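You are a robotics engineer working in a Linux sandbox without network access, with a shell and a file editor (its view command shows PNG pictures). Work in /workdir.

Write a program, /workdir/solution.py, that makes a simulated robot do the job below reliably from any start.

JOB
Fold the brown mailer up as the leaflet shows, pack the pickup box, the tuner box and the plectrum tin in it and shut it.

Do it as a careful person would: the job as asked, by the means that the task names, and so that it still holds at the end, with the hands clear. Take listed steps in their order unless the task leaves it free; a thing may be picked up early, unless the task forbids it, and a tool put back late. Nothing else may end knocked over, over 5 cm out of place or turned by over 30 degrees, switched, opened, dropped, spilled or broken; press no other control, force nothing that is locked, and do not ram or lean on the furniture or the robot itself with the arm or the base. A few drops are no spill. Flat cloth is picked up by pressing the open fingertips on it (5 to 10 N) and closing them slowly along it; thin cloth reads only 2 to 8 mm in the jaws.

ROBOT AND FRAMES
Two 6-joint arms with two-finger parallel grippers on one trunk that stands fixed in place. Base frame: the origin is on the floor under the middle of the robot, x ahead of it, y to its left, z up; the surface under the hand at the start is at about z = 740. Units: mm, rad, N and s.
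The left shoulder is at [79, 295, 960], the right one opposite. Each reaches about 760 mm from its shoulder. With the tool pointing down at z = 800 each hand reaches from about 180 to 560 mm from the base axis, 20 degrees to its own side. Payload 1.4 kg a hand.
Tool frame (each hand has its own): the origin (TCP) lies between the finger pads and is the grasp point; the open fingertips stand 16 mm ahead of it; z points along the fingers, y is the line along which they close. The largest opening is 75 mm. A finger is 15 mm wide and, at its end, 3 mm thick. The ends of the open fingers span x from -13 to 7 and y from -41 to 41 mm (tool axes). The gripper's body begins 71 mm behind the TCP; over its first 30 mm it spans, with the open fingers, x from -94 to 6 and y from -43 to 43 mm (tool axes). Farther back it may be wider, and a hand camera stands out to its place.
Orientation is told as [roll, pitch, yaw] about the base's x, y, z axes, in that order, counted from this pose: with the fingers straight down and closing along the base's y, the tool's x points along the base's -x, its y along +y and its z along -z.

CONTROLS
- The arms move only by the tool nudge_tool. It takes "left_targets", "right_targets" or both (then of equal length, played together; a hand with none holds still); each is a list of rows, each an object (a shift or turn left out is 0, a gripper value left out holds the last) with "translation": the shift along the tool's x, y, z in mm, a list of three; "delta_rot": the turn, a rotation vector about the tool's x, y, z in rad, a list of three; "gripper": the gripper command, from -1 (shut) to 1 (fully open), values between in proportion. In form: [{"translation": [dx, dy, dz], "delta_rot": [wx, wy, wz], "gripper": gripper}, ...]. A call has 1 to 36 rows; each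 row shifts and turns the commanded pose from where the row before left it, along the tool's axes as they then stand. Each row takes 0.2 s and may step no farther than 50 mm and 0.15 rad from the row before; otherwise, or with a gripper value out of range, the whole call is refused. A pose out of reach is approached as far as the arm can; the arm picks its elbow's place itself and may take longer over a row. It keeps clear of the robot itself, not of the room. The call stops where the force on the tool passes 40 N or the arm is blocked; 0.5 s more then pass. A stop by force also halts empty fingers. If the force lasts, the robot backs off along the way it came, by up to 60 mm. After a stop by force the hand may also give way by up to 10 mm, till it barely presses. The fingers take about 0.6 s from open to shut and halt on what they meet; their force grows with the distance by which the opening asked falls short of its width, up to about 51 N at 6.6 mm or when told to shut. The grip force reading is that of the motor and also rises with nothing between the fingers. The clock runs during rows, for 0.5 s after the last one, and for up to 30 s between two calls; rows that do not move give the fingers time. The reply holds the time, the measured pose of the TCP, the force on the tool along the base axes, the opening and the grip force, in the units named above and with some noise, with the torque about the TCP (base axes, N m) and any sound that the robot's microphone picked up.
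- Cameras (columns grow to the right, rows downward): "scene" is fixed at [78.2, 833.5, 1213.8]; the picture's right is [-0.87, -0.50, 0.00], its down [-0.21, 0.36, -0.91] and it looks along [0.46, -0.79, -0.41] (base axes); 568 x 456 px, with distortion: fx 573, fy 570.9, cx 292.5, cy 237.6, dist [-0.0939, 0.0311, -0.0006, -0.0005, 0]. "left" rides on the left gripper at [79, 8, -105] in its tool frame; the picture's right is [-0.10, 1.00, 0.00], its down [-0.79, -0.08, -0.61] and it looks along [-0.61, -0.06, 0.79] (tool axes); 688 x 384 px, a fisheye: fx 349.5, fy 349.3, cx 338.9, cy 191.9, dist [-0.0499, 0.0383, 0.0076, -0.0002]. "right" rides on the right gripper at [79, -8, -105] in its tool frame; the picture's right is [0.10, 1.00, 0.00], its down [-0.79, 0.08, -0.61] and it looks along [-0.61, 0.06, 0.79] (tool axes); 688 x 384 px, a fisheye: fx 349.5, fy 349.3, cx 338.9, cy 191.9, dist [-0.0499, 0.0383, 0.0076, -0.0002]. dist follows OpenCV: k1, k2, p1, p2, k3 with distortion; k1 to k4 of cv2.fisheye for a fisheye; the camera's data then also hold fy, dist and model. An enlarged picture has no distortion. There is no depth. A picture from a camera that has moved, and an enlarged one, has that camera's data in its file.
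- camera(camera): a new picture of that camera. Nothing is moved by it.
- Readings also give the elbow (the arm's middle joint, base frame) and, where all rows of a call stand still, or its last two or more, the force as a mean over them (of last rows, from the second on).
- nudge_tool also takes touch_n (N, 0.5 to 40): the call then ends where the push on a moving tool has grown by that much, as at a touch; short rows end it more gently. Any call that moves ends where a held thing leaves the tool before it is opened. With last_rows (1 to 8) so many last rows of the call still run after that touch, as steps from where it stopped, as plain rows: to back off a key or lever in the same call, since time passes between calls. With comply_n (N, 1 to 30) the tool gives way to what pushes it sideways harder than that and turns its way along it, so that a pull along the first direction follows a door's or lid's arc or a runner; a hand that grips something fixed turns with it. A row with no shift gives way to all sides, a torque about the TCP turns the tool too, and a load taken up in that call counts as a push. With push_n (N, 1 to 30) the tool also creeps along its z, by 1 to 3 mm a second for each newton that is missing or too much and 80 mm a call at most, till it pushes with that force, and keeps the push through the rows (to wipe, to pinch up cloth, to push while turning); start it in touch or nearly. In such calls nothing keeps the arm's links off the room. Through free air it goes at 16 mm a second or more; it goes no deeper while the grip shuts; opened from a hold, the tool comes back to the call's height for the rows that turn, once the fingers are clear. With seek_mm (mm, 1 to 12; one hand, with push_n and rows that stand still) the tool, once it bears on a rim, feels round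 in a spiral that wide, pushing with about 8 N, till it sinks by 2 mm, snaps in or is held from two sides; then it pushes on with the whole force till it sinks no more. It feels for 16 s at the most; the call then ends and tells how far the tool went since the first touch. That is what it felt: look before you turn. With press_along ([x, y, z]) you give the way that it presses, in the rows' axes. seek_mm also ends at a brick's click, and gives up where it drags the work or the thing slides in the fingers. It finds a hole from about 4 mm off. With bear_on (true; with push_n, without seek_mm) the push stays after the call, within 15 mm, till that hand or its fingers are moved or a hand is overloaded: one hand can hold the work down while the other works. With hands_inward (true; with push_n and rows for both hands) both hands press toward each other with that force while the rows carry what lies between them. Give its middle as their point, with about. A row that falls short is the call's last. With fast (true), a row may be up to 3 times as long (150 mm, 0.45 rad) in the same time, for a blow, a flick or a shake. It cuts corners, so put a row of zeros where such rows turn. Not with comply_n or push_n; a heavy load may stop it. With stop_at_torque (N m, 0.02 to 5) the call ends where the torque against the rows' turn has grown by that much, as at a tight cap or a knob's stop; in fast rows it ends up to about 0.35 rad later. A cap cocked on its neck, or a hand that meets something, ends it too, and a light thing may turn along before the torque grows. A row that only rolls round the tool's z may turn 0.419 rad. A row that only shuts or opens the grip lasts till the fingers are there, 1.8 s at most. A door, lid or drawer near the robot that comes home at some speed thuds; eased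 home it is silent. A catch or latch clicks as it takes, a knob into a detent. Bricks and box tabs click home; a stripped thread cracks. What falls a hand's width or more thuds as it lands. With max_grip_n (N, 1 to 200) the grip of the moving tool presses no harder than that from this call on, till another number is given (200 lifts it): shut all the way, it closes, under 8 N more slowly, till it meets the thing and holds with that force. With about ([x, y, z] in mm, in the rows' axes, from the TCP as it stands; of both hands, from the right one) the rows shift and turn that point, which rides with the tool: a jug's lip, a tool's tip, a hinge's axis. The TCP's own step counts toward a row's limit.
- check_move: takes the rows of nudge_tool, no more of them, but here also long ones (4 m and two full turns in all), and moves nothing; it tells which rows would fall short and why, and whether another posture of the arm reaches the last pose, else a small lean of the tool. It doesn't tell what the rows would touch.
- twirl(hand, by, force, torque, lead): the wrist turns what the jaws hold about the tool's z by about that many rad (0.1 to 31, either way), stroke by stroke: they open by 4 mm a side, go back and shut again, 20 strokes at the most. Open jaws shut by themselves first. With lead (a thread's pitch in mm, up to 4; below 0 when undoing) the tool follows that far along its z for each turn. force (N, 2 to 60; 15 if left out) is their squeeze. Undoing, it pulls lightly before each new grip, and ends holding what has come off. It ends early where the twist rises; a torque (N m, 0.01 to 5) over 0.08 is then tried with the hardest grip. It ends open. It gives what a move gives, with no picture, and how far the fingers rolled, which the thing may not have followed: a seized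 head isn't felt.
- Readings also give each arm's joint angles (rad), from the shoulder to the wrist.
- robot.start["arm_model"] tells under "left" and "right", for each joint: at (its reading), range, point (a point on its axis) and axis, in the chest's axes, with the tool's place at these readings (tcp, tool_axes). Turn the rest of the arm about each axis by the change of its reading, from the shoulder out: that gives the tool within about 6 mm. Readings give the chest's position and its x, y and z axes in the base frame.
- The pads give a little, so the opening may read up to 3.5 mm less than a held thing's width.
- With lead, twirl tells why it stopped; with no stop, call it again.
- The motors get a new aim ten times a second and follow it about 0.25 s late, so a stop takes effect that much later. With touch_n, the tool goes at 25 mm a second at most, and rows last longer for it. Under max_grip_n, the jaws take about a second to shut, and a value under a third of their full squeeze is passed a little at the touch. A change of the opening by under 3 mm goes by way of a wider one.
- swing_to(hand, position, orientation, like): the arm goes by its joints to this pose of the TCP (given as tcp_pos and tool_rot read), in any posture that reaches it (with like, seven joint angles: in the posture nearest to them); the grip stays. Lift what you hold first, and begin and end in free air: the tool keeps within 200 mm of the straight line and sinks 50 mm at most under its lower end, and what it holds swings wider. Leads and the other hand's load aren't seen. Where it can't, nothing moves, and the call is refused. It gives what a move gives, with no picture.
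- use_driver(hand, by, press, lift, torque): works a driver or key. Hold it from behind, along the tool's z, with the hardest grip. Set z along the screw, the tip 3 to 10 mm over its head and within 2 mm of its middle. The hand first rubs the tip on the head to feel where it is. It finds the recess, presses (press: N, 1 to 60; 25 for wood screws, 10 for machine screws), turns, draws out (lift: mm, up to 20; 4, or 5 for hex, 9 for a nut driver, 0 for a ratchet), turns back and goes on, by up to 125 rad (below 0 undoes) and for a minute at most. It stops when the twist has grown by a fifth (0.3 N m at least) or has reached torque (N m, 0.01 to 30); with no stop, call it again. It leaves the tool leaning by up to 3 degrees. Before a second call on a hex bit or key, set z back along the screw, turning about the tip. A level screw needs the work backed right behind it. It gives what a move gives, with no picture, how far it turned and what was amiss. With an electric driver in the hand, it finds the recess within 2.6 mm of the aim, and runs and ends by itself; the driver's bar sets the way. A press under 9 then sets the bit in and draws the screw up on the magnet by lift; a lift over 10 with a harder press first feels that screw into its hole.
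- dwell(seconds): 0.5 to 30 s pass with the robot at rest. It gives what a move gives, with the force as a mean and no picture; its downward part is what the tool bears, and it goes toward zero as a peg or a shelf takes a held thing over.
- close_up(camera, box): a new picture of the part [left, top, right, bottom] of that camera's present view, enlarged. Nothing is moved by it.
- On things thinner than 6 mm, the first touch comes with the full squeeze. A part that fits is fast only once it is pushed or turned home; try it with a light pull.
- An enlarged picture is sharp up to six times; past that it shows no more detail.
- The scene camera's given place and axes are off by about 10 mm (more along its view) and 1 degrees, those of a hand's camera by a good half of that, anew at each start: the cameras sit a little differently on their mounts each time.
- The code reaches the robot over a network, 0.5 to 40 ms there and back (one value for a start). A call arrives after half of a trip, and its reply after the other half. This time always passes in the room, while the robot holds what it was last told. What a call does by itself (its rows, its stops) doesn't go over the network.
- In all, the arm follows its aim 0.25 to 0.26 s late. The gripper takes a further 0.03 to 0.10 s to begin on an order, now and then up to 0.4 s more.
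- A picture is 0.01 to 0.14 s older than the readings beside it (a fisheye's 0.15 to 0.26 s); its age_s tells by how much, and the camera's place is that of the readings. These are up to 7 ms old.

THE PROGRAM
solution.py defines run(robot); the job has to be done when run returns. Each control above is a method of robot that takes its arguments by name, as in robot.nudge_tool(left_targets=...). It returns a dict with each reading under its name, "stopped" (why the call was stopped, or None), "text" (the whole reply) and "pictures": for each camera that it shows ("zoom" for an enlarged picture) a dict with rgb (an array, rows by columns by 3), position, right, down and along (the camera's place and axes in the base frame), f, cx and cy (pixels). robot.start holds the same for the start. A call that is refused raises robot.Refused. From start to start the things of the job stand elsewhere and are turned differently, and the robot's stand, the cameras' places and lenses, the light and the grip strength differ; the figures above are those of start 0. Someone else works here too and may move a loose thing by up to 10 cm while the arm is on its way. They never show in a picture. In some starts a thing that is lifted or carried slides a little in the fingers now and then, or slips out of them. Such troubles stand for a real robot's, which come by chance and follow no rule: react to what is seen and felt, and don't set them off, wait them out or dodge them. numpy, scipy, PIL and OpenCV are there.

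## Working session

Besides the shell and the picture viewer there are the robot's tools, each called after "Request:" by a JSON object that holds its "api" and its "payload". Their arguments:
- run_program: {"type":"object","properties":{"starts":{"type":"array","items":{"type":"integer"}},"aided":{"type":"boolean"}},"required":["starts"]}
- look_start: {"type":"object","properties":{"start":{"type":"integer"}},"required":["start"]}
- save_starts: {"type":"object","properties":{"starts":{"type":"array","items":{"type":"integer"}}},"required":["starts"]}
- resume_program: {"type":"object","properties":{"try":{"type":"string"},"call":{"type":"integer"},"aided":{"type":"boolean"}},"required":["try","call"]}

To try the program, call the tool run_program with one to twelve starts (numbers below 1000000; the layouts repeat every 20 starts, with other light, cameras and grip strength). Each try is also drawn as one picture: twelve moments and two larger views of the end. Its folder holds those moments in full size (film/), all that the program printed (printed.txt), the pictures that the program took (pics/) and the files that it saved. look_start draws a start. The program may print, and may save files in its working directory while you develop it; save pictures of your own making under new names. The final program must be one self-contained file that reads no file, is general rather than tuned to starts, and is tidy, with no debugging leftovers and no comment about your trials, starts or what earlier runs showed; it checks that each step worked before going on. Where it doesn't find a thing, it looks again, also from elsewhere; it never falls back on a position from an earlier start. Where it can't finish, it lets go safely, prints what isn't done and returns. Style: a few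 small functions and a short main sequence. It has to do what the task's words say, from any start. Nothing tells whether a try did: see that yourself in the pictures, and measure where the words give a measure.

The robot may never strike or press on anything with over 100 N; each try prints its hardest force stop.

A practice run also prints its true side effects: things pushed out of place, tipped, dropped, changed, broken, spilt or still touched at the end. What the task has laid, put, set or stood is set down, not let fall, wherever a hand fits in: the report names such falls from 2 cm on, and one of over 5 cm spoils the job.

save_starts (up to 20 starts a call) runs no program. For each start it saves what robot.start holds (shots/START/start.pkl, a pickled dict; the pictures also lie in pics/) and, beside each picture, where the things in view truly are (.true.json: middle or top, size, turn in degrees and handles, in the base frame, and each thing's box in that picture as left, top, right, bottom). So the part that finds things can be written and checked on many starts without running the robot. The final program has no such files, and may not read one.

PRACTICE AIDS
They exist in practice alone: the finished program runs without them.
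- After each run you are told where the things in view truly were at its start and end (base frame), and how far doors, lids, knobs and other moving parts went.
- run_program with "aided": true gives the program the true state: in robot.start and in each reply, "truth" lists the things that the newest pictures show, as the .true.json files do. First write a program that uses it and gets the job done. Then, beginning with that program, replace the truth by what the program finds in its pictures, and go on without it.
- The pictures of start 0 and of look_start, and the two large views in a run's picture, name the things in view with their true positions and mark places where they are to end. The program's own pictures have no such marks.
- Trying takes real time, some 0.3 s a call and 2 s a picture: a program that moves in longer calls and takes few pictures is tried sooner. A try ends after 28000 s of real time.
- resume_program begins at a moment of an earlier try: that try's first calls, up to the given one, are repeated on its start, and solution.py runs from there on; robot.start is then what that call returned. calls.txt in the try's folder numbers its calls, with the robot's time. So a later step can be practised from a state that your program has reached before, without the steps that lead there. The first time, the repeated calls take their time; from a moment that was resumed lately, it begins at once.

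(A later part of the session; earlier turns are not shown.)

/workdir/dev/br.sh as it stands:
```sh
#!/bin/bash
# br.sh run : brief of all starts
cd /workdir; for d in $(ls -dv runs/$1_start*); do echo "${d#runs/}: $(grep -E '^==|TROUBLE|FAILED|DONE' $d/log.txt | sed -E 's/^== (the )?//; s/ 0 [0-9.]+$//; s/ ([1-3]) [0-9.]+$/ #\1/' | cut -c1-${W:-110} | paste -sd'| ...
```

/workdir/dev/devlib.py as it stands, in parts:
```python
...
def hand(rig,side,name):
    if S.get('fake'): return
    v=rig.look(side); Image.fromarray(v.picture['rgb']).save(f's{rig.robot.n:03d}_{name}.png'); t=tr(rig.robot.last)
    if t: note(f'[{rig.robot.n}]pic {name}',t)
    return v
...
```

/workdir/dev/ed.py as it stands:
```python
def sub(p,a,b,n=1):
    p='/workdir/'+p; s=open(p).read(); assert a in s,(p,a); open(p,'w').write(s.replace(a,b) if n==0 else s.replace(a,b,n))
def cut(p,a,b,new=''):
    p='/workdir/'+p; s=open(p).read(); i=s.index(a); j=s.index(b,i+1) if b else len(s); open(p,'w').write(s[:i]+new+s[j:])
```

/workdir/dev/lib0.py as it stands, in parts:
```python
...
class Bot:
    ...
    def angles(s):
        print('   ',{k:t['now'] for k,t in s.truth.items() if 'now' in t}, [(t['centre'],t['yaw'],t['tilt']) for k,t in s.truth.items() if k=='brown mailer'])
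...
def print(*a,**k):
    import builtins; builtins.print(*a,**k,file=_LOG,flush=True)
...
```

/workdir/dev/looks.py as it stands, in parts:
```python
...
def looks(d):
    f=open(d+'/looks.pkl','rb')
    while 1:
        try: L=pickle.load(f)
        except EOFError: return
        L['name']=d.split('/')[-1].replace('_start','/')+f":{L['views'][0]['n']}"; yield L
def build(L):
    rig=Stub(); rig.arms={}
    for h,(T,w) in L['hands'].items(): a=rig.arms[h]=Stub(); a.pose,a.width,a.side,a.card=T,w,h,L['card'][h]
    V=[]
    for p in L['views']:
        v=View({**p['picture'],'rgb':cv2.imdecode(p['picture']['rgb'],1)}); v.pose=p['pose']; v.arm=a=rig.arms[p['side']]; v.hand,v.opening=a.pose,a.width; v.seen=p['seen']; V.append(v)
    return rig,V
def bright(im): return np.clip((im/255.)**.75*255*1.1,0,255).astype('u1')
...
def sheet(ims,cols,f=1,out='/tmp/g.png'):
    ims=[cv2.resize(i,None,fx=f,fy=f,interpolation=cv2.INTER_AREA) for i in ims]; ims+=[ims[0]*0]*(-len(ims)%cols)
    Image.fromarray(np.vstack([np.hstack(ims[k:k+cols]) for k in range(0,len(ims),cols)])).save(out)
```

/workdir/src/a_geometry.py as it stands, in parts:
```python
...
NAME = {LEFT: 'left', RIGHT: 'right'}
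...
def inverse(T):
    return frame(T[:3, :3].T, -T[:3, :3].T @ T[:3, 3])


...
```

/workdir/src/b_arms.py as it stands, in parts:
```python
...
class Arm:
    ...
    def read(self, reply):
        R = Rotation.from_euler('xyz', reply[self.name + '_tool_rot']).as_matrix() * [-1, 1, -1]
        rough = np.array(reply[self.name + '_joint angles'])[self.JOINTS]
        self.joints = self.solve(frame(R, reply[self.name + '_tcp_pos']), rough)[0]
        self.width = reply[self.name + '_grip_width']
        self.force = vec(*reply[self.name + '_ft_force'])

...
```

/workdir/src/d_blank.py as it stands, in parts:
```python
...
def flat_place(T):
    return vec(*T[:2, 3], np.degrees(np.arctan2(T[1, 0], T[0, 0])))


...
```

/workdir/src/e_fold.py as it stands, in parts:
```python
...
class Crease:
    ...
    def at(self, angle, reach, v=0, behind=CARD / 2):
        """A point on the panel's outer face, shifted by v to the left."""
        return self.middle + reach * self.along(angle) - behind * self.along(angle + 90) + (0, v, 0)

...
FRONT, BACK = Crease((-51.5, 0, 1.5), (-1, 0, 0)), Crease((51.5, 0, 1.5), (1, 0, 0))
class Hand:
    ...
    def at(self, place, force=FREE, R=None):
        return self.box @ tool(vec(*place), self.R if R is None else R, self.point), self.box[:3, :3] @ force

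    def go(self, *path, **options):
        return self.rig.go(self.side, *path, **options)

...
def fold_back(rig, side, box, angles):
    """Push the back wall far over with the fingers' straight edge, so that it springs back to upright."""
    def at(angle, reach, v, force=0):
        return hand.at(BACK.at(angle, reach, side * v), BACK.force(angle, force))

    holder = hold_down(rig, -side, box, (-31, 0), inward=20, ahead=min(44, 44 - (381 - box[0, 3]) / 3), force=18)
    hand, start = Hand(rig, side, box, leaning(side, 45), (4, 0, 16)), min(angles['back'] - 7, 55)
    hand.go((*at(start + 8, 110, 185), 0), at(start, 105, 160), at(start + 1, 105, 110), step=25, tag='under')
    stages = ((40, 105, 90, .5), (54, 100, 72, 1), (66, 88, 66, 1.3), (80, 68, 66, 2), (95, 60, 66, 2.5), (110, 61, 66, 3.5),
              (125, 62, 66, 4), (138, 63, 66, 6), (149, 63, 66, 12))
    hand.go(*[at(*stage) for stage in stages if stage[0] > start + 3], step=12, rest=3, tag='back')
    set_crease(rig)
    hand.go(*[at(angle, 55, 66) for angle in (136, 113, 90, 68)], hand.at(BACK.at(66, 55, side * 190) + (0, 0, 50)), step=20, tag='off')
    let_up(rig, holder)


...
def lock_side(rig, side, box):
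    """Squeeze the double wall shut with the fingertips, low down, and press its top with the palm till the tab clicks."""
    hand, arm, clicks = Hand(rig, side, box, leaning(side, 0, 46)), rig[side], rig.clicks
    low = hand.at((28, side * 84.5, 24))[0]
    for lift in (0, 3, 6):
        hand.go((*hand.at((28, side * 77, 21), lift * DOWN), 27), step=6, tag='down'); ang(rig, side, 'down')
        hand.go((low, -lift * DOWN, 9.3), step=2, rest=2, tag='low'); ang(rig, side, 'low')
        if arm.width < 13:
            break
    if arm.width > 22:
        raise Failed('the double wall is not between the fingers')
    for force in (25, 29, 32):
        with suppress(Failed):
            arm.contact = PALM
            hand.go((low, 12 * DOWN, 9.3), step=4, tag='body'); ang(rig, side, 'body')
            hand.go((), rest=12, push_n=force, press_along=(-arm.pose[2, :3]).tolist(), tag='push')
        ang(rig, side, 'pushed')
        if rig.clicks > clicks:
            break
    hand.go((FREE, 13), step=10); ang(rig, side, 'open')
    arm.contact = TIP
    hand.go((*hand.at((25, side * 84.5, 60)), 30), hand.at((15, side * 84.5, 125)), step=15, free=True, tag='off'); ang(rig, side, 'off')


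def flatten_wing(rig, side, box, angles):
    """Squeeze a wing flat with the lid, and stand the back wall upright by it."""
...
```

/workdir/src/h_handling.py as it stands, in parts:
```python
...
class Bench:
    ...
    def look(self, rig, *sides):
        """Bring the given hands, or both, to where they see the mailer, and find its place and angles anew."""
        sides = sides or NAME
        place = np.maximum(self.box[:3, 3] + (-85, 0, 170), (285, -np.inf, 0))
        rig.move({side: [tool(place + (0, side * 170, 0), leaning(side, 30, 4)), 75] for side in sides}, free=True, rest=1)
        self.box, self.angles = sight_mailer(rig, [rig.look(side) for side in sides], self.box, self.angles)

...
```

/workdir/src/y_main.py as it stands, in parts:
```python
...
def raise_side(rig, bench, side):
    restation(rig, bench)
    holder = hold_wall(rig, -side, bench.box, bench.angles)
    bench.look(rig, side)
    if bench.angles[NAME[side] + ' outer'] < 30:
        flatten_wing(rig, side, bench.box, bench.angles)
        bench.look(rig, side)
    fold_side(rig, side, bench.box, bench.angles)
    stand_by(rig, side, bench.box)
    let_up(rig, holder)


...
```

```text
truly, parts that move: brown mailer left outer wall turns from 90 (shut) to 0 (open) degrees: -0 at the start, -0 to 90.4 on the way, 89.6 at the end; brown mailer left wall top turns from 90 (shut) to 0 (open) degrees: -0 at the start, -0 to 98.6 on the way, 94.1 at the end; brown mailer left back ear turns from 90 (shut) to 0 (open) degrees: 0 at the start, -13.3 to 145.6 on the way, 89.4 at the end; brown mailer left front ear turns from 90 (shut) to 0 (open) degrees: -0 at the start, -0 to 160 on the way, 89.4 at the end; brown mailer left inner wall turns from 90 (shut) to 0 (open) degrees: -0 at the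 start, -0 to 108.2 on the way, 85.3 at the end; brown mailer back wall turns from 90 (shut) to 0 (open) degrees: -0 at the start, -0 to 143 on the way, 88 at the end; brown mailer front wall turns from 90 (shut) to 0 (open) degrees: 0 at the start, 0 to 132.5 on the way, 87.6 at the end; brown mailer left lid wing turns from 90 (shut) to 0 (open) degrees: 0 at the start, 0 to 172 on the way, 103.1 at the end

start 53: the program ran to its end; ended at 1039 s after 468 calls; force stops 0; side effects: none; picture: runs/085_start53/film.png
truly, at the start (base frame, mm): brown mailer middle [351.0, -18.0, 741.0], turned -121.0 degrees; pickup box middle [529.0, 73.0, 749.0], turned -16.0 degrees; brown mailer inside top [354.0, -20.0, 743.0], turned -121.0 degrees; tuner box middle [397.0, -294.0, 748.0], turned -138.0 degrees; plectrum tin middle [505.0, -309.0, 748.0], turned 53.0 degrees; brown mailer right back ear middle [368.0, -153.0, 741.0], turned to 0.0 degrees (shut 90.0, open 0.0); brown mailer right wall top middle [269.0, -156.0, 741.0], turned to -0.0 degrees (shut 90.0, open 0.0); brown mailer right inner wall middle [251.0, -187.0, 741.0], turned to -0.0 degrees (shut 90.0, open 0.0); brown mailer right outer wall middle [289.0, -123.0, 741.0], turned to -0.0 degrees (shut 90.0, open 0.0); brown mailer right lid wing middle [444.0, -192.0, 741.0], turned to 0.0 degrees (shut 90.0, open 0.0); brown mailer front wall middle [278.0, 25.0, 741.0], turned to 0.0 degrees (shut 90.0, open 0.0); brown mailer left front ear middle [333.0, 117.0, 741.0], turned to -0.0 degrees (shut 90.0, open 0.0); brown mailer back wall middle [425.0, -62.0, 741.0], turned to -0.0 degrees (shut 90.0, open 0.0); brown mailer right front ear middle [224.0, -68.0, 741.0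], turned to -0.0 degrees (shut 90.0, open 0.0); brown mailer lid middle [497.0, -104.0, 741.0], turned to -0.0 degrees (shut 90.0, open 0.0); brown mailer left outer wall middle [413.0, 87.0, 741.0], turned to -0.0 degrees (shut 90.0, open 0.0)
truly, at the end (base frame, mm): brown mailer middle [398.0, -70.0, 741.0], turned -92.0 degrees; brown mailer right wall top middle [394.0, -155.0, 810.0], turned to 82.6 degrees (shut 90.0, open 0.0); brown mailer left wall top middle [401.0, 15.0, 809.0], turned to 93.8 degrees (shut 90.0, open 0.0); brown mailer right front ear middle [363.0, -154.0, 775.0], turned to 89.4 degrees (shut 90.0, open 0.0); brown mailer left front ear middle [370.0, 16.0, 775.0], turned to 89.6 degrees (shut 90.0, open 0.0); brown mailer right outer wall middle [394.0, -158.0, 776.0], turned to 89.6 degrees (shut 90.0, open 0.0); brown mailer left outer wall middle [401.0, 19.0, 776.0], turned to 89.6 degrees (shut 90.0, open 0.0); brown mailer right inner wall middle [394.0, -151.0, 777.0], turned to 96.7 degrees (shut 90.0, open 0.0); brown mailer right lid wing middle [397.0, -141.0, 783.0], turned to 103.2 degrees (shut 90.0, open 0.0); brown mailer left inner wall middle [401.0, 12.0, 776.0], turned to 85.6 degrees (shut 90.0, open 0.0); brown mailer left lid wing middle [402.0, 1.0, 783.0], turned to 103.2 degrees (shut 90.0, open 0.0); brown mailer lid middle [398.0, -70.0, 807.0], turned to 91.4 degrees (shut 90.0, open 0.0); brown mailer front wall middle [344.0, -68.0, 775.0], turned to 86.4 degrees (shut 90.0, open 0.0); brown mailer tuck flap middle [349.0, -68.0, 775.0], turned to 88.1 degrees (shut 90.0, open 0.0); brown mailer back wall middle [448.0, -72.0, 776.0], turned to 91.1 degrees (shut 90.0, open 0.0); red plug middle [333.0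, -475.0, 747.0], turned -90.0 degrees
truly, parts that move: brown mailer right back ear turns from 90 (shut) to 0 (open) degrees: 0 at the start, -20.3 to 140 on the way, 89.5 at the end; brown mailer right wall top turns from 90 (shut) to 0 (open) degrees: -0 at the start, -0.8 to 84.8 on the way, 82.6 at the end; brown mailer right inner wall turns from 90 (shut) to 0 (open) degrees: -0 at the start, -0.1 to 133.4 on the way, 96.7 at the end; brown mailer right outer wall turns from 90 (shut) to 0 (open) degrees: -0 at the start, -0 to 90.5 on the way, 89.6 at the end; brown mailer right lid wing turns from 90 (shut) to 0 (open) degrees: 0 at the start, 0 to 172 on the way, 103.2 at the end; brown mailer front wall turns from 90 (shut) to 0 (open) degrees: 0 at the start, 0 to 128.2 on the way, 86.4 at the end; brown mailer left front ear turns from 90 (shut) to 0 (open) degrees: -0 at the start, -0 to 159.4 on the way, 89.6 at the end; brown mailer back wall turns from 90 (shut) to 0 (open) degrees: -0 at the start, -0 to 143.8 on the way, 91.1 at the end

start 54: the program ran to its end; ended at 1001 s after 440 calls; force stops 0; side effects: none; picture: runs/085_start54/film.png
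truly, at the start (base frame, mm): brown mailer middle [406.0, -94.0, 741.0], turned -76.0 degrees; pickup box middle [557.0, 149.0, 749.0], turned 29.0 degrees; brown mailer inside top [410.0, -93.0, 743.0], turned -76.0 degrees; tuner box middle [555.0, -321.0, 748.0], turned 82.0 degrees; plectrum tin middle [648.0, -288.0, 748.0], turned -26.0 degrees; brown mailer left front ear middle [298.0, -10.0, 741.0], turned to -0.0 degrees (shut 90.0, open 0.0); brown mailer right inner wall middle [454.0, -284.0, 741.0], turned to -0.0 degrees (shut 90.0, open 0.0); brown mailer right front ear middle [351.0, -219.0, 741.0], turned to -0.0 degrees (shut 90.0, open 0.0); brown mailer right wall top middle [445.0, -249.0, 741.0], turned to -0.0 degrees (shut 90.0, open 0.0); brown mailer left inner wall middle [358.0, 97.0, 741.0], turned to -0.0 degrees (shut 90.0, open 0.0); brown mailer left wall top middle [367.0, 61.0, 741.0], turned to -0.0 degrees (shut 90.0, open 0.0); brown mailer left outer wall middle [376.0, 25.0, 741.0], turned to -0.0 degrees (shut 90.0, open 0.0); brown mailer right outer wall middle [436.0, -212.0, 741.0], turned to -0.0 degrees (shut 90.0, open 0.0); red plug middle [433.0, -425.0, 747.0], turned -90.0 degrees; red patch lead middle [334.0, -455.0, 743.0]; brown mailer front wall middle [323.0, -114.0, 741.0], turned to 0.0 degrees (shut 90.0, open 0.0)
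truly, at the end (base frame, mm): brown mailer middle [391.0, -32.0, 741.0], turned -94.0 degrees; brown mailer right wall top middle [385.0, -117.0, 810.0], turned to 86.7 degrees (shut 90.0, open 0.0); brown mailer left wall top middle [396.0, 53.0, 809.0], turned to 93.9 degrees (shut 90.0, open 0.0); brown mailer right outer wall middle [385.0, -120.0, 776.0], turned to 89.6 degrees (shut 90.0, open 0.0); brown mailer right inner wall middle [385.0, -113.0, 777.0], turned to 92.7 degrees (shut 90.0, open 0.0); brown mailer left outer wall middle [396.0, 57.0, 776.0], turned to 89.6 degrees (shut 90.0, open 0.0); brown mailer right lid wing middle [389.0, -103.0, 783.0], turned to 103.0 degrees (shut 90.0, open 0.0); brown mailer left inner wall middle [396.0, 50.0, 776.0], turned to 85.4 degrees (shut 90.0, open 0.0); brown mailer left lid wing middle [398.0, 39.0, 783.0], turned to 103.0 degrees (shut 90.0, open 0.0); brown mailer lid middle [392.0, -32.0, 807.0], turned to 92.7 degrees (shut 90.0, open 0.0); brown mailer front wall middle [339.0, -28.0, 775.0], turned to 89.3 degrees (shut 90.0, open 0.0); brown mailer tuck flap middle [342.0, -29.0, 775.0], turned to 86.8 degrees (shut 90.0, open 0.0); red plug middle [433.0, -425.0, 747.0], turned -90.0 degrees; red patch lead middle [334.0, -455.0, 743.0]; teal t-shirt middle [421.0, 451.0, 784.0]; red plug middle [433.0, -485.0, 747.0], turned -90.0 degrees
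truly, parts that move: brown mailer left front ear turns from 90 (shut) to 0 (open) degrees: -0 at the start, -3.8 to 158.3 on the way, 89.4 at the end; brown mailer right inner wall turns from 90 (shut) to 0 (open) degrees: -0 at the start, -0 to 136.6 on the way, 92.7 at the end; brown mailer right front ear turns from 90 (shut) to 0 (open) degrees: -0 at the start, -3.8 to 160 on the way, 89.4 at the end; brown mailer right wall top turns from 90 (shut) to 0 (open) degrees: -0 at the start, -1.7 to 90 on the way, 86.7 at the end; brown mailer left inner wall turns from 90 (shut) to 0 (open) degrees: -0 at the start, -0.1 to 110.4 on the way, 85.4 at the end; brown mailer left wall top turns from 90 (shut) to 0 (open) degrees: -0 at the start, -0.1 to 94.4 on the way, 93.9 at the end; brown mailer left outer wall turns from 90 (shut) to 0 (open) degrees: -0 at the start, -0 to 90.5 on the way, 89.6 at the end; brown mailer right outer wall turns from 90 (shut) to 0 (open) degrees: -0 at the start, -0 to 90.4 on the way, 89.6 at the end

start 57: the program ran to its end; ended at 1026 s after 468 calls; force stops 0; side effects: none; picture: runs/085_start57/film.png
truly, at the start (base frame, mm): brown mailer middle [281.0, 31.0, 741.0], turned -97.0 degrees; pickup box middle [490.0, 221.0, 749.0], turned -110.0 degrees; brown mailer inside top [285.0, 31.0, 743.0], turned -97.0 degrees; tuner box middle [310.0, -313.0, 748.0], turned 168.0 degrees; plectrum tin middle [494.0, -205.0, 748.0], turned 118.0 degrees; brown mailer left outer wall middle [297.0, 153.0, 741.0], turned to -0.0 degrees (shut 90.0, open 0.0); brown mailer right inner wall middle [256.0, -164.0, 741.0], turned to -0.0 degrees (shut 90.0, open 0.0); brown mailer left wall top middle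 [302.0, 190.0, 741.0], turned to -0.0 degrees (shut 90.0, open 0.0); brown mailer right wall top middle [261.0, -127.0, 741.0], turned to -0.0 degrees (shut 90.0, open 0.0); brown mailer left back ear middle [379.0, 127.0, 741.0], turned to 0.0 degrees (shut 90.0, open 0.0); brown mailer right back ear middle [351.0, -86.0, 741.0], turned to 0.0 degrees (shut 90.0, open 0.0); brown mailer left inner wall middle [306.0, 226.0, 741.0], turned to -0.0 degrees (shut 90.0, open 0.0); brown mailer left front ear middle [212.0, 149.0, 741.0], turned to -0.0 degrees (shut 90.0, open 0.0); brown mailer right outer wall middle [266.0, -90.0, 741.0], turned to -0.0 degrees (shut 90.0, open 0.0); brown mailer back wall middle [366.0, 20.0, 741.0], turned to -0.0 degrees (shut 90.0, open 0.0); brown mailer right lid wing middle [436.0, -92.0, 741.0], turned to 0.0 degrees (shut 90.0, open 0.0)
truly, at the end (base frame, mm): brown mailer middle [383.0, 30.0, 741.0], turned -93.0 degrees; brown mailer right wall top middle [378.0, -55.0, 810.0], turned to 88.3 degrees (shut 90.0, open 0.0); brown mailer left wall top middle [388.0, 115.0, 809.0], turned to 93.0 degrees (shut 90.0, open 0.0); brown mailer right outer wall middle [378.0, -59.0, 776.0], turned to 89.6 degrees (shut 90.0, open 0.0); brown mailer right inner wall middle [378.0, -51.0, 777.0], turned to 91.0 degrees (shut 90.0, open 0.0); brown mailer right lid wing middle [383.0, -42.0, 783.0], turned to 103.1 degrees (shut 90.0, open 0.0); brown mailer left outer wall middle [388.0, 118.0, 776.0], turned to 89.6 degrees (shut 90.0, open 0.0); brown mailer left inner wall middle [388.0, 111.0, 776.0], turned to 86.4 degrees (shut 90.0, open 0.0); brown mailer left lid wing middle [391.0, 101.0, 783.0], turned to 103.1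 degrees (shut 90.0, open 0.0); brown mailer lid middle [385.0, 30.0, 807.0], turned to 93.1 degrees (shut 90.0, open 0.0); brown mailer front wall middle [331.0, 33.0, 775.0], turned to 89.4 degrees (shut 90.0, open 0.0); brown mailer tuck flap middle [335.0, 33.0, 775.0], turned to 86.3 degrees (shut 90.0, open 0.0); brown mailer back wall middle [435.0, 27.0, 776.0], turned to 89.5 degrees (shut 90.0, open 0.0); red plug middle [333.0, -375.0, 747.0], turned -90.0 degrees; teal t-shirt middle [321.0, 501.0, 784.0]; red patch lead middle [234.0, -405.0, 743.0]
truly, parts that move: brown mailer left outer wall turns from 90 (shut) to 0 (open) degrees: -0 at the start, -0 to 90.4 on the way, 89.6 at the end; brown mailer right inner wall turns from 90 (shut) to 0 (open) degrees: -0 at the start, -0 to 110.3 on the way, 91 at the end; brown mailer left wall top turns from 90 (shut) to 0 (open) degrees: -0 at the start, -0 to 94.3 on the way, 93 at the end; brown mailer right wall top turns from 90 (shut) to 0 (open) degrees: -0 at the start, -0.1 to 89.4 on the way, 88.3 at the end; brown mailer left back ear turns from 90 (shut) to 0 (open) degrees: 0 at the start, -9.3 to 145.3 on the way, 89.4 at the end; brown mailer right back ear turns from 90 (shut) to 0 (open) degrees: 0 at the start, -21.4 to 137.1 on the way, 89.4 at the end; brown mailer left inner wall turns from 90 (shut) to 0 (open) degrees: -0 at the start, -0 to 138.3 on the way, 86.4 at the end; brown mailer left front ear turns from 90 (shut) to 0 (open) degrees: -0 at the start, -3.8 to 154.6 on the way, 89.4 at the end

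start 58: the program ran to its end; ended at 1043 s after 468 calls; force stops 0; side effects: none; picture: runs/085_start58/film.png
truly, at the start (base frame, mm): brown mailer middle [305.0, -50.0, 741.0], turned -101.0 degrees; pickup box middle [478.0, 164.0, 749.0], turned 109.0 degrees; brown mailer inside top [309.0, -51.0, 743.0], turned -101.0 degrees; tuner box middle [249.0, -350.0, 748.0], turned -177.0 degrees; plectrum tin middle [537.0, -254.0, 748.0], turned 71.0 degrees; brown mailer left front ear middle [243.0, 72.0, 741.0], turned to -0.0 degrees (shut 90.0, open 0.0); brown mailer right inner wall middle [267.0, -243.0, 741.0], turned to -0.0 degrees (shut 90.0, open 0.0); brown mailer right wall top middle [274.0, -207.0, 741.0], turned to -0.0 degrees (shut 90.0, open 0.0); brown mailer left outer wall middle [328.0, 70.0, 741.0], turned to -0.0 degrees (shut 90.0, open 0.0); brown mailer front wall middle [221.0, -34.0, 741.0], turned to 0.0 degrees (shut 90.0, open 0.0); brown mailer right outer wall middle [282.0, -170.0, 741.0], turned to -0.0 degrees (shut 90.0, open 0.0); brown mailer left wall top middle [336.0, 107.0, 741.0], turned to -0.0 degrees (shut 90.0, open 0.0); brown mailer right back ear middle [367.0, -172.0, 741.0], turned to 0.0 degrees (shut 90.0, open 0.0); brown mailer left inner wall middle [343.0, 143.0, 741.0], turned to -0.0 degrees (shut 90.0, open 0.0); brown mailer left back ear middle [408.0, 40.0, 741.0], turned to 0.0 degrees (shut 90.0, open 0.0); brown mailer right front ear middle [202.0, -139.0, 741.0], turned to -0.0 degrees (shut 90.0, open 0.0)
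truly, at the end (base frame, mm): brown mailer middle [373.0, -17.0, 741.0], turned -90.0 degrees; brown mailer right wall top middle [373.0, -103.0, 810.0], turned to 82.7 degrees (shut 90.0, open 0.0); brown mailer left wall top middle [374.0, 68.0, 809.0], turned to 93.2 degrees (shut 90.0, open 0.0); brown mailer left outer wall middle [374.0, 71.0, 776.0], turned to 89.6 degrees (shut 90.0, open 0.0); brown mailer right outer wall middle [373.0, -106.0, 776.0], turned to 89.6 degrees (shut 90.0, open 0.0); brown mailer right inner wall middle [373.0, -99.0, 777.0], turned to 96.7 degrees (shut 90.0, open 0.0); brown mailer left inner wall middle [374.0, 64.0, 776.0], turned to 86.2 degrees (shut 90.0, open 0.0); brown mailer right lid wing middle [377.0, -89.0, 783.0], turned to 103.2 degrees (shut 90.0, open 0.0); brown mailer left lid wing middle [378.0, 54.0, 783.0], turned to 103.2 degrees (shut 90.0, open 0.0); brown mailer lid middle [376.0, -17.0, 807.0], turned to 93.6 degrees (shut 90.0, open 0.0); brown mailer front wall middle [322.0, -17.0, 775.0], turned to 89.8 degrees (shut 90.0, open 0.0); brown mailer tuck flap middle [326.0, -17.0, 775.0], turned to 85.8 degrees (shut 90.0, open 0.0); brown mailer back wall middle [425.0, -18.0, 776.0], turned to 89.0 degrees (shut 90.0, open 0.0); red plug middle [333.0, -425.0, 747.0], turned -90.0 degrees; teal t-shirt middle [321.0, 451.0, 784.0]; red patch lead middle [234.0, -455.0, 743.0]
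truly, parts that move: brown mailer left front ear turns from 90 (shut) to 0 (open) degrees: -0 at the start, -5.9 to 157.8 on the way, 89.5 at the end; brown mailer right inner wall turns from 90 (shut) to 0 (open) degrees: -0 at the start, -0.1 to 132.4 on the way, 96.7 at the end; brown mailer right wall top turns from 90 (shut) to 0 (open) degrees: -0 at the start, -0.3 to 85 on the way, 82.7 at the end; brown mailer left outer wall turns from 90 (shut) to 0 (open) degrees: -0 at the start, -0 to 90.4 on the way, 89.6 at the end; brown mailer front wall turns from 90 (shut) to 0 (open) degrees: 0 at the start, 0 to 137.9 on the way, 89.8 at the end; brown mailer right outer wall turns from 90 (shut) to 0 (open) degrees: -0 at the start, -0 to 90.5 on the way, 89.6 at the end; brown mailer left wall top turns from 90 (shut) to 0 (open) degrees: -0 at the start, -0 to 94.3 on the way, 93.2 at the end; brown mailer right back ear turns from 90 (shut) to 0 (open) degrees: 0 at the start, -16.3 to 138 on the way, 89.4 at the end
```

```bash
cd /workdir; W=60 dev/br.sh 085 | grep -E "#|TROUBLE|FAILED" | cut -c1-400; awk '/== the right side 0/{p=1} p' runs/085_start49/log.txt | cut -c1-170; grep -h -E "^   (low|pushed)" runs/085_start*/log.txt | awk '{print $1,$3,$4,$5,$6,$7,$8,$9,$10,$11,$12,$13,$14,$15}' | paste - - | cut -c1-170
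```

```text
085_start49: making room|back wall|front wall|left ears|left ears #1|right ears|right side
== the right side 0 621.5
   mark 260
[262]grip l:-51,40,47 e0,0,3 F-2,-0,1 w2 bm@388,79,742,-7,0 pb@507,308,749,91,0 fw=90 bw=69
[263]hold l:-55,42,43 e-3,2,-1 F1,-1,20 w2 bm@388,80,742,-7,0
[266]look [385.9  80.2  -6.8] f=90 b=69 lfe=95 lbe=87 rfe=91 rbe=82 rw=35
[267]around r:73,-76,115 e1,-1,2 F-2,-1,1 w75 
   FAR 3 right [450.1  -9.3 863.3] 18.5 [0.3 0.8 1.5 0.8 0.7 2. ]
[268]flat r:51,-78,111 e2,-1,-2 F1,0,-0 w3 rlw=-8 l=2 bw=89
   FAR 8 right [423.1  -6.1 864.7] 22.4 [0.4 0.6 1.9 0.3 0.9 2. ]
[270]off r:67,-144,187 e3,1,-1 F2,0,-0 w40 rlw=2 bw=84
   FAR 2 right [436.   -7.6 864.5] 21.1 [0.3 0.7 1.7 0.5 0.8 2. ]
[273]look [385.9  80.2  -6.8] f=90 b=84 lfe=95 lbe=87 rfe=91 rbe=82
[276]in r:-29,-218,11 e-1,2,2 F0,-5,2 w25 
[277]pried r:-29,-164,100 e-1,9,8 F-1,-0,-1 w24 rwt=12
[278]let r:-28,-225,17 e0,1,2 F0,-0,1 w24 
[279] r:-31,-185,58 e-3,-4,-3 F1,-1,-1 w24 riw=9 rwt=27 row=10
[280]pinch r:-29,-190,53 e-3,-3,-0 F-1,-1,1 w2 row=12
[281]carried r:-30,-125,110 e-4,-3,1 F-2,-1,-1 w2 bm@388,81,742,-7,0 row=56
[282]released r:-26,-123,153 e-0,-1,-0 F-3,-2,-2 w30 riw=3
[283]under r:-27,-186,29 e-0,-1,3 F0,0,1 w0 rwt=14 row=22
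[284]s90 r:-26,-89,68 e0,3,6 F-2,-3,-0 w0 row=90 rbe=90 bw=82
[285]half r:23,-72,65 e-3,-1,1 F-1,-0,3 w73 bm@388,81,741,-7,0 rwt=77 riw=14
   half [90.2 77.2 14.3] tab 12.0 69.0 N 0.5 w 73.1 walls 90.2 81.6
[286]rolled r:29,-73,34 e3,1,10 F-1,-1,3 w29 riw=71 rwt=83
   rolled [90.1 83.3 71.3] tab 51.4 7.9 N 1.9 w 29.3 walls 90.2 82.2
[287]down r:30,-75,32 e2,2,11 F-1,-1,2 w29 riw=74
   down [90.1 83.3 74.3] tab 54.7 6.5 N 0.7 w 29.4 walls 90.2 82.4
   [288] left the tool
[289]low r:32,-84,29 e4,1,5 F0,1,1 w9 bm@389,80,741,-7,0 riw=112 rwt=68
   low [ 90.3  68.5 111.5] tab 81.5 3.0 N 15.8 w 9.1 walls 89.5 82.3
[290]body r:27,-84,22 e-1,0,-2 F0,-0,10 w9 bm@390,80,741,-7,0 pb@510,308,749,92,0
   body [ 90.3  67.8 112.2] tab 81.5 3.1 N 23.1 w 8.6 walls 88.7 82.3
[291]push r:29,-84,21 e1,1,-3 F-4,-6,25 w10 riw=109
   pushed [ 90.4  69.1 109.1] tab 79.3 3.0 N 11.5 w 10.2 walls 88.9 82.2
[292]body r:29,-84,21 e1,1,-3 F-5,-4,25 w10 
   body [ 90.4  69.1 109.2] tab 79.4 3.0 N 11.3 w 10.2 walls 88.9 82.2
[293]push r:29,-85,18 e0,-0,-7 F-6,-7,30 w10 bm@390,81,741,-7,0
   pushed [ 90.4  69.1 109.3] tab 79.5 3.0 N 10.4 w 10.3 walls 89.0 82.2
[294]body r:29,-85,18 e1,-0,-7 F-5,-5,30 w10 
   body [ 90.4  69.1 109.3] tab 79.5 3.0 N 9.8 w 10.3 walls 89.0 82.2
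low 90.4 58.8 120. ] tab 80.5 4.1 N 2.9 w 9.7 walls 88.6	pushed 91. 89.4] tab 81.5 0.3 N 3.0 w 9.6 walls 86.8 84.2 
low 89.9 71.8 108.3] tab 81.5 2.7 N 5.5 w 9.3 walls 89.1 88.9	pushed 90.3 90.1] tab 81.5 0.5 N 5.7 w 9.4 walls 89.1 88.9 
low 89.9 75.2 105. ] tab 81.5 2.3 N 5.8 w 9.6 walls 87.7	pushed 91.9 88.5] tab 81.5 0.2 N 8.4 w 9.8 walls 88.2 87.0 
low 90.1 69.2 110.9] tab 81.6 3.0 N 19.1 w 9.0 walls 90.1 84.4	pushed 90.9 89.5] tab 81.5 0.3 N 4.4 w 9.4 walls 90.0 84.4 
low 90. 70.4 109.7] tab 81.5 2.8 N 24.8 w 8.7 walls 88.7 86.4	pushed 90.7 89.7] tab 81.5 0.4 N 4.0 w 10.0 walls 88.6 86.3 
low 90.4 55.8 122.2] tab 79.8 4.4 N 8.1 w 10.0 walls 89.4 84.1	pushed 90.8 89.6] tab 81.5 0.4 N 5.9 w 9.6 walls 89.1 84.1 
low 90. 70. 110.] tab 81.4 2.9 N 7.7 w 9.2 walls 88.3 83.0	pushed 89.7 90.7] tab 81.5 0.6 N 8.3 w 9.3 walls 88.2 83.2 
low 90.4 60. 119.4] tab 81.2 4.0 N 3.3 w 9.4 walls 90.1 83.3	pushed 90.7 89.7] tab 81.5 0.5 N 4.4 w 9.7 walls 89.9 83.5 
low 90.4 56.7 121.2] tab 79.6 4.3 N 5.2 w 10.3 walls 89.5 83.6	pushed 91.4 89. ] tab 81.5 0.4 N 3.0 w 9.6 walls 89.4 83.7
low 90.4 53.5 123.4] tab 78.6 4.7 N 8.9 w 10.3 walls 90.2 88.7	pushed 90.2 90.2] tab 81.5 0.4 N 6.0 w 9.8 walls 90.6 88.8 
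low 90.3 68.5 111.5] tab 81.5 3.0 N 15.8 w 9.1 walls 89.5 82.3	pushed 90.4 69.1 109.1] tab 79.3 3.0 N 11.5 w 10.2 walls 88.9 82.2
pushed 90.4 69.1 109.3] tab 79.5 3.0 N 10.4 w 10.3 walls 89.0 82.2	low 90.4 57.3 121.2] tab 80.3 4.3 N 6.2 w 9.5 walls 88.6 83.4
pushed 90.4 90. ] tab 81.5 0.5 N 6.2 w 9.5 walls 88.4 83.5	low 90.4 58.3 120.4] tab 80.5 4.1 N 3.8 w 9.7 walls 89.7 91.1
pushed 91. 89.4] tab 81.5 0.4 N 3.7 w 9.7 walls 89.0 91.1 	low 90.4 57.2 121.1] tab 80.0 4.3 N 5.2 w 10.1 walls 89.6 82.8
pushed 89.2 91.1] tab 81.4 0.6 N 3.6 w 9.7 walls 89.0 83.1 	low 90.3 75.2 104.9] tab 81.3 2.3 N 5.2 w 9.2 walls 88.8 89.1
pushed 90.5 89.9] tab 81.5 0.5 N 5.1 w 9.2 walls 88.7 89.1 	low 90.4 60. 119.6] tab 81.4 4.0 N 8.0 w 8.7 walls 89.4 82.5
pushed 82. 98.4] tab 81.5 1.5 N 9.7 w 9.3 walls 89.2 82.5 	low 89.9 72.8 107.4] tab 81.6 2.6 N 3.6 w 9.2 walls 88.6 89.4
pushed 90.3 90.1] tab 81.5 0.4 N 3.6 w 9.3 walls 88.5 88.3 	low 90.4 59.6 120. ] tab 81.5 4.0 N 8.4 w 8.9 walls 88.4
pushed 89.8 80.3 100. ] tab 81.5 1.7 N 10.2 w 9.0 walls 88.2	low 90. 70. 110.] tab 81.4 2.9 N 8.4 w 9.2 walls 89.4 83.4
pushed 90.4 90. ] tab 81.5 0.4 N 10.5 w 9.5 walls 89.4 83.5	low 90.2 70.4 109.6] tab 81.4 2.8 N 5.7 w 9.3 walls 88.8 82.7
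pushed 89. 90.5] tab 80.4 0.6 N 4.0 w 10.7 walls 88.7 83.1 	low 90.4 53.6 123.6] tab 79.0 4.7 N 11.0 w 10.0 walls 90.7 88.7
pushed 90.7 89.7] tab 81.5 0.5 N 3.6 w 9.4 walls 90.5 88.7 	low 90.4 56.8 121.1] tab 79.6 4.3 N 5.3 w 10.1 walls 89.0 81.2
pushed 84.6 95.8] tab 81.5 1.1 N 3.4 w 9.5 walls 89.8 82.2 	low 90.4 53.2 123.6] tab 78.5 4.7 N 9.7 w 10.8 walls 90.8 89.1
pushed 91.4 88.9] tab 81.4 0.3 N 5.8 w 9.8 walls 91.1 89.1 	
```

```bash
cd /workdir; for d in runs/085_start*; do echo -n "${d#runs/085_}: "; grep -E "\]v1|off flap" $d/log.txt | sed -E 's/^\[[0-9]+\]//' | awk '{s=""; for(i=1;i<=NF;i++) if($i~/^(tf|l)=/) s=s $i ","; printf "%s ", (s==""?"-":s)} END{print ""}'; done
```

```text
start41: tf=62,l=21, tf=73,l=38, tf=78,l=46, tf=90, tf=108, tf=115, l=52, l=59, l=66, tf=103, 
start44: tf=68,l=19, tf=78,l=37, tf=82,l=45, tf=96,l=43, tf=111,l=41, tf=115, l=50, l=56, l=66, tf=104, 
start46: tf=64,l=22, tf=74,l=41, tf=77,l=49, tf=89, tf=105,l=51, tf=113, tf=111,l=57, l=63, l=69, tf=102,l=72, 
start47: tf=63,l=21, tf=74,l=38, tf=79,l=46, tf=90, tf=106, tf=115, l=52, l=58, l=66, tf=105, 
start48: tf=65,l=20, tf=76,l=37, tf=82,l=44, tf=99,l=40, tf=114, l=43, l=58, l=60, l=66, tf=104, 
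start49: 
start50: tf=67,l=19, tf=78,l=37, tf=83,l=44, tf=95, tf=114,l=38, l=43, l=52, l=62, l=67, tf=100,l=70, 
start52: tf=63,l=22, tf=75,l=38, tf=79,l=46, tf=91, tf=109, tf=115, l=53, l=60, l=70, tf=100, 
start53: tf=63,l=20, tf=74,l=37, tf=79,l=45, tf=91, tf=105, tf=115,l=42, l=51, l=57, l=66, tf=103, 
start54: tf=62,l=22, tf=73,l=39, tf=78,l=46, tf=89, tf=107, tf=115, l=53, l=59, tf=110,l=71, tf=102, 
start57: tf=65,l=19, tf=76,l=36, tf=81,l=43, tf=96,l=41, tf=111, tf=115, l=51, l=57, tf=109,l=71, tf=101, 
start58: tf=65,l=21, tf=76,l=39, tf=81,l=47, tf=92, tf=113, l=48, l=54, l=59, l=66, tf=103,l=69, 
```

```bash
cd /workdir; cat > /tmp/t.py <<'E'
import glob,re
for d in sorted(glob.glob('/workdir/runs/08[25]_start*')):
    L=open(d+'/log.txt').read().split('\n'); out=[]; job=''; st={}
    for l in L:
        if l.startswith('=='): job=l
        if not re.match(r'\[\d+\]',l) or ']look' in l: continue
        for k,v in re.findall(r'\b(bw|fw|rbe|lbe|rlw|l)=(-?\d+)',l): st[k]=v
        tag=re.match(r'\[\d+\](\S*)',l)[1]
        if 'back wall' in job and tag=='back' and int(st.get('bw',0))>100: out.append('max '+st['bw']+' '+' '.join(l.split()[1:4]))
        if 'front wall' in job and tag=='hold': out.append('rest '+st['bw'])
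        if 'right side 0' in job and tag in('grip','flat','s90','half','low') or 'right side 0' in job and tag=='off' and 'flat' in out[-1]: out.append(f"{tag} {st['bw']}"+(f"(e{st['rbe']} w{st.get('rlw')} l{st.get('l')})" if tag=='off' else ''))
    print(d[-7:],' | '.join(out))
E
python3 /tmp/t.py; grep -B1 -A12 "left ears 0" runs/085_start49/log.txt | cut -c1-150;  grep -A14 "left ears 1" runs/085_start49/log.txt | cut -c1-150
```

```text
start20 max 142 r:8,-69,37 e6,-3,2 F8,-0,10 | rest 69 | grip 72 | flat 92 | off 85(e86 w7 l-2) | s90 85 | half 85 | low 85
start22 max 146 l:-2,77,40 e-4,11,5 F5,5,16 | rest 75 | grip 69 | flat 92 | off 88(e88 w-2 l-5) | s90 88 | half 88 | low 88
start23 max 142 r:7,-69,35 e4,-3,-0 F8,-0,8 | rest 69 | grip 72 | flat 90 | off 85(e84 w11 l2) | s90 85 | half 85 | low 85
start25 max 145 l:-2,69,40 e-4,3,4 F6,2,12 | rest 76 | grip 69 | flat 93 | off 87(e87 wNone l-5) | s90 87 | half 87 | low 87
start28 
start31 max 145 l:-1,65,39 e-3,-1,4 F5,2,14 | rest 74 | grip 69 | flat 92 | off 87(e90 wNone l-5) | s90 87 | half 87 | low 87
start33 max 145 r:-6,-77,39 e-8,-10,4 F6,-5,15 | rest 73 | grip 73 | flat 93 | off 87(e87 w12 l-5) | s90 87 | half 86 | low 86
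start35 max 142 l:10,68,36 e8,2,1 F7,1,10 | rest 68 | grip 68 | flat 91 | off 84(e84 wNone l0) | s90 83 | half 83 | low 83
start36 max 143 r:7,-68,35 e5,-2,0 F8,-2,10 | rest 68 | grip 71 | flat 89 | off 85(e85 w10 l2) | s90 85 | half 85 | low 85
start39 max 142 r:10,-67,35 e7,-1,-0 F8,-0,8 | rest 68 | grip 72 | flat 91 | off 85(e86 w11 l-0) | s90 85 | half 84 | low 84
start41 max 142 r:8,-69,34 e5,-3,-1 F8,-0,9 | rest 71 | grip 71 | flat 90 | off 85(e86 w10 l-0) | s90 85 | half 85 | low 85
start44 max 146 l:-3,70,40 e-5,4,5 F5,4,16 | rest 72 | grip 69 | flat 93 | off 88(e88 wNone l-6) | s90 88 | half 88 | low 88
start46 max 146 l:-4,77,39 e-6,11,4 F4,4,15 | rest 76 | grip 69 | flat 93 | off 88(e87 wNone l-6) | s90 88 | half 88 | low 88
start47 max 141 l:10,69,35 e7,3,0 F8,-0,9 | rest 70 | grip 68 | flat 92 | off 84(e84 wNone l-0) | s90 84 | half 82 | low 82
start48 max 141 r:7,-68,34 e5,-2,-1 F9,1,8 | rest 68 | grip 70 | flat 89 | off 84(e86 w9 l2) | s90 84 | half 84 | low 84
start49 max 141 r:11,-67,35 e9,-1,-1 F7,0,11 | rest 66 | grip 69 | flat 89 | off 84(e82 w2 l2) | s90 82 | half 82 | low 82
start50 max 141 r:9,-66,35 e6,-0,-0 F9,-1,10 | rest 70 | grip 71 | flat 92 | off 84(e87 w7 l-3) | s90 84 | half 84 | low 84
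start52 max 142 r:11,-69,34 e8,-2,-2 F7,0,9 | rest 72 | grip 70 | flat 92 | off 84(e83 w11 l0) | s90 82 | half 82 | low 82
start53 max 143 r:6,-66,36 e4,-0,1 F8,-1,10 | rest 72 | grip 72 | flat 91 | off 85(e84 w11 l-0) | s90 82 | half 82 | low 82
start54 max 146 l:-4,76,40 e-6,10,5 F5,6,14 | rest 74 | grip 70 | flat 93 | off 88(e87 wNone l-6) | s90 88 | half 88 | low 86
start57 max 143 r:6,-69,35 e4,-3,-0 F7,1,9 | rest 69 | grip 71 | flat 91 | off 86(e82 w12 l-0) | s90 82 | half 82 | low 82
start58 max 141 r:10,-67,36 e7,-1,0 F7,-1,10 | rest 72 | grip 72 | flat 90 | off 84(e82 w11 l1) | s90 81 | half 81 | low 81
[198]look [377.8  88.2  -1.8] f=81 b=66 lbe=-3 rbe=-3 rw=25
== the left ears 0 378.4
   mark 198
[200]hold r:-4,-36,2 e-4,-4,-2 F-0,-1,21 w56 
[203]look [377.8  88.2  -1.8] f=81 b=66 lbe=-3 rbe=-3 rw=25
[205]ear l:-58,58,38 e-13,-3,-2 F1,0,-0 w0 lfe=158 fw=58
[207]off l:-38,168,70 e0,1,-1 F1,-0,-1 w0 fw=65 lfe=96
[209]ear l:60,81,33 e14,19,-7 F-1,5,-1 w0 bm@387,83,742,-7,0 pb@503,309,749,90,0 lbe=88 bw=74 llw=9
[211]off l:38,166,70 e-0,-2,-0 F-4,-1,0 w0 bm@387,82,741,-7,0 pb@505,308,749,91,0 bw=78 lbe=51 llw=-0
[220]look [384.9  82.2  -6.8] f=65 b=78 lfe=95 lbe=51 rbe=-3 rw=25
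== the left ears 1 470.5
   mark 220
[222]hold r:-6,-36,2 e-6,-4,-2 F2,0,20 w55 
[225]look [384.9  82.2  -6.8] f=65 b=78 lfe=95 lbe=51 rbe=-3 rw=25
== the left ears 1 470.5
   mark 220
[222]hold r:-6,-36,2 e-6,-4,-2 F2,0,20 w55 
[225]look [384.9  82.2  -6.8] f=65 b=78 lfe=95 lbe=51 rbe=-3 rw=25
[227]ear l:55,60,44 e10,-1,4 F-2,1,1 w0 lbe=145 bw=55
[229]off l:39,167,72 e1,-1,2 F-3,-2,0 w0 bw=62 lbe=87
[238]look [384.9  82.2  -6.8] f=66 b=62 lfe=95 lbe=87 rbe=-3 rw=25
== the right ears 0 528.6
   mark 238
[240]hold l:-3,31,3 e-3,-0,-0 F1,-1,20 w56 
[243]look [384.9  82.2  -6.8] f=66 b=62 lfe=95 lbe=87 rbe=-3 rw=25
   FAR 1 right [284.7 -33.4 783.5] 3.7 [ 0.6  0.4  2.6 -0.4  1.3  2. ]
[245]ear r:-53,-60,41 e-10,4,0 F1,-0,2 w0 rfe=151 fw=59
   FAR 4 right [329.7  18.2 793.8] 9.3 [ 0.7  0.5  2.3 -0.2  1.3  2. ]
[247]off r:-35,-166,68 e4,2,-2 F1,1,-1 w0 fw=66 rfe=91
```

```bash
cd /workdir; dev/py - <<'E'
from ed import *
sub('src/e_fold.py','''    stages = ((40, 105, 90, .5), (54, 100, 72, 1), (66, 88, 66, 1.3), (80, 68, 66, 2), (95, 60, 66, 2.5), (110, 61, 66, 3.5),
              (125, 62, 66, 4), (138, 63, 66, 6), (149, 63, 66, 12))
    hand.go(*[at(*stage) for stage in stages if stage[0] > start + 3], step=12, rest=3, tag='back')
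''','''    stages = ((40, 105, 90, .5), (54, 100, 72, 1), (66, 88, 66, 1.3), (80, 68, 66, 2), (95, 60, 66, 2.5), (110, 61, 66, 3.5))
    hand.go(*[at(*stage) for stage in stages if stage[0] > start + 3], step=12, tag='b110')
    reach = 62
    for angle, force in ((123, 3.5), (134, 4), (149, 14)):
        reach += np.clip(62 - np.linalg.norm((hand.place - BACK.middle)[::2]), -8, 8)
        hand.go(at(angle, reach, 66, force), step=10, rest=1, tag=f'b{angle}' if angle < 140 else 'back')
''')
sub('src/e_fold.py',"for force in (25, 29, 32):","for force in (25, 30):")
sub('src/y_main.py','''    if bench.angles[NAME[side] + ' outer'] < 30:
        flatten_wing(rig, side, bench.box, bench.angles)
        bench.look(rig, side)
''','''    flatten_wing(rig, side, bench.box, bench.angles)
    bench.look(rig, side)
''')
E
cat > /tmp/t.py <<'E'
from looks import *
n=0
for L in looks('/workdir/runs/085_start41'):
    print(L['name'],L['job'],[v['side'] for v in L['views']],flat_place(inverse(L['prior'][0])@L['true'][0]).round(1),{k:round(v) for k,v in L['true'][1].items() if abs(v-L['prior'][1].get(k,0))>5})
E
dev/py /tmp/t.py | cut -c1-220
```

```text
085/41:129 making room [1, -1] [-0. -0.  0.] {}
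085/41:146 the back wall [1] [ 0.  0. -0.] {'right wing': 45}
085/41:150 the back wall [1] [ 3.8  4.9 -0.8] {}
085/41:168 the back wall [1] [-5. -2. -1.] {'front': 15, 'back': 41}
085/41:172 the back wall [1] [-0.7  3.8 -0.8] {}
085/41:176 the back wall [1, -1] [-5.  5.  0.] {'back': 34, 'right wing': 23}
085/41:190 the back wall [1, -1] [-1.  0. -1.] {'back': 84, 'left back ear': -8, 'right back ear': -8}
085/41:205 the front wall [1, -1] [ 1. -1.  1.] {'front': 81, 'back': 71}
085/41:212 the left ears [1] [0. 0. 0.] {}
085/41:227 the left ears [1, -1] [ 1. -0.  0.] {'front': 65, 'back': 63, 'left front ear': 96, 'left back ear': 89}
085/41:234 the right ears [-1] [0. 0. 0.] {}
085/41:249 the right ears [1, -1] [0. 0. 0.] {'back': 68, 'right front ear': 95, 'right back ear': 86, 'right wing': 34}
085/41:257 the right side [-1] [ 3. -3.  0.] {'front': 89}
085/41:264 the right side [-1] [ 1. -0.  0.] {'back': 85, 'right wing': 10}
085/41:293 the right side [1, -1] [5. 1. 0.] {'right front ear': 89, 'right outer': 90, 'right top': 91, 'right inner': 88}
085/41:301 the left side [1] [1. 1. 0.] {}
085/41:308 the left side [1] [0. 0. 0.] {'back': 89}
085/41:335 the left side [1, -1] [ 2. -1.  0.] {'left outer': 90, 'left top': 90, 'left inner': 89}
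085/41:360 packing the pickup box [1, -1] [0. 0. 0.] {}
085/41:386 packing the tuner box [1, -1] [0. 0. 0.] {}
085/41:411 packing the plectrum tin [1, -1] [0. 0. 0.] {}
085/41:418 the lid's wings [-1] [0. 0. 0.] {}
085/41:429 the lid's wings [1] [ 5.  9. -3.] {'right wing': 172}
085/41:441 the lid's wings [1, -1] [ 3.1 -1.8  1. ] {'left wing': 104, 'right wing': 104}
085/41:449 shutting the lid [-1] [ 1.1 -2.   0. ] {}
085/41:463 shutting the lid [-1] [-1. -0.  0.] {'lid': 11, 'flap': 43}
085/41:484 shutting the lid [1, -1] [ 0. -1.  0.] {'lid': 91, 'flap': 88}
```

```bash
cd /workdir; cat > /tmp/t.py <<'E'
from looks import *
ims=[]
for L in looks('/workdir/runs/085_start41'):
    if int(L['name'].split(':')[1]) in (146,168,176,190,205,212,227,257):
        rig,V=build(L)
        for v in V: ims.append(cv2.putText(bright(v.picture['rgb']),L['name']+' '+L['job'],(5,15),0,.5,(255,255,0)))
sheet(ims[:12],3,.9)
E
dev/py /tmp/t.py
```

```text
(no output)
```

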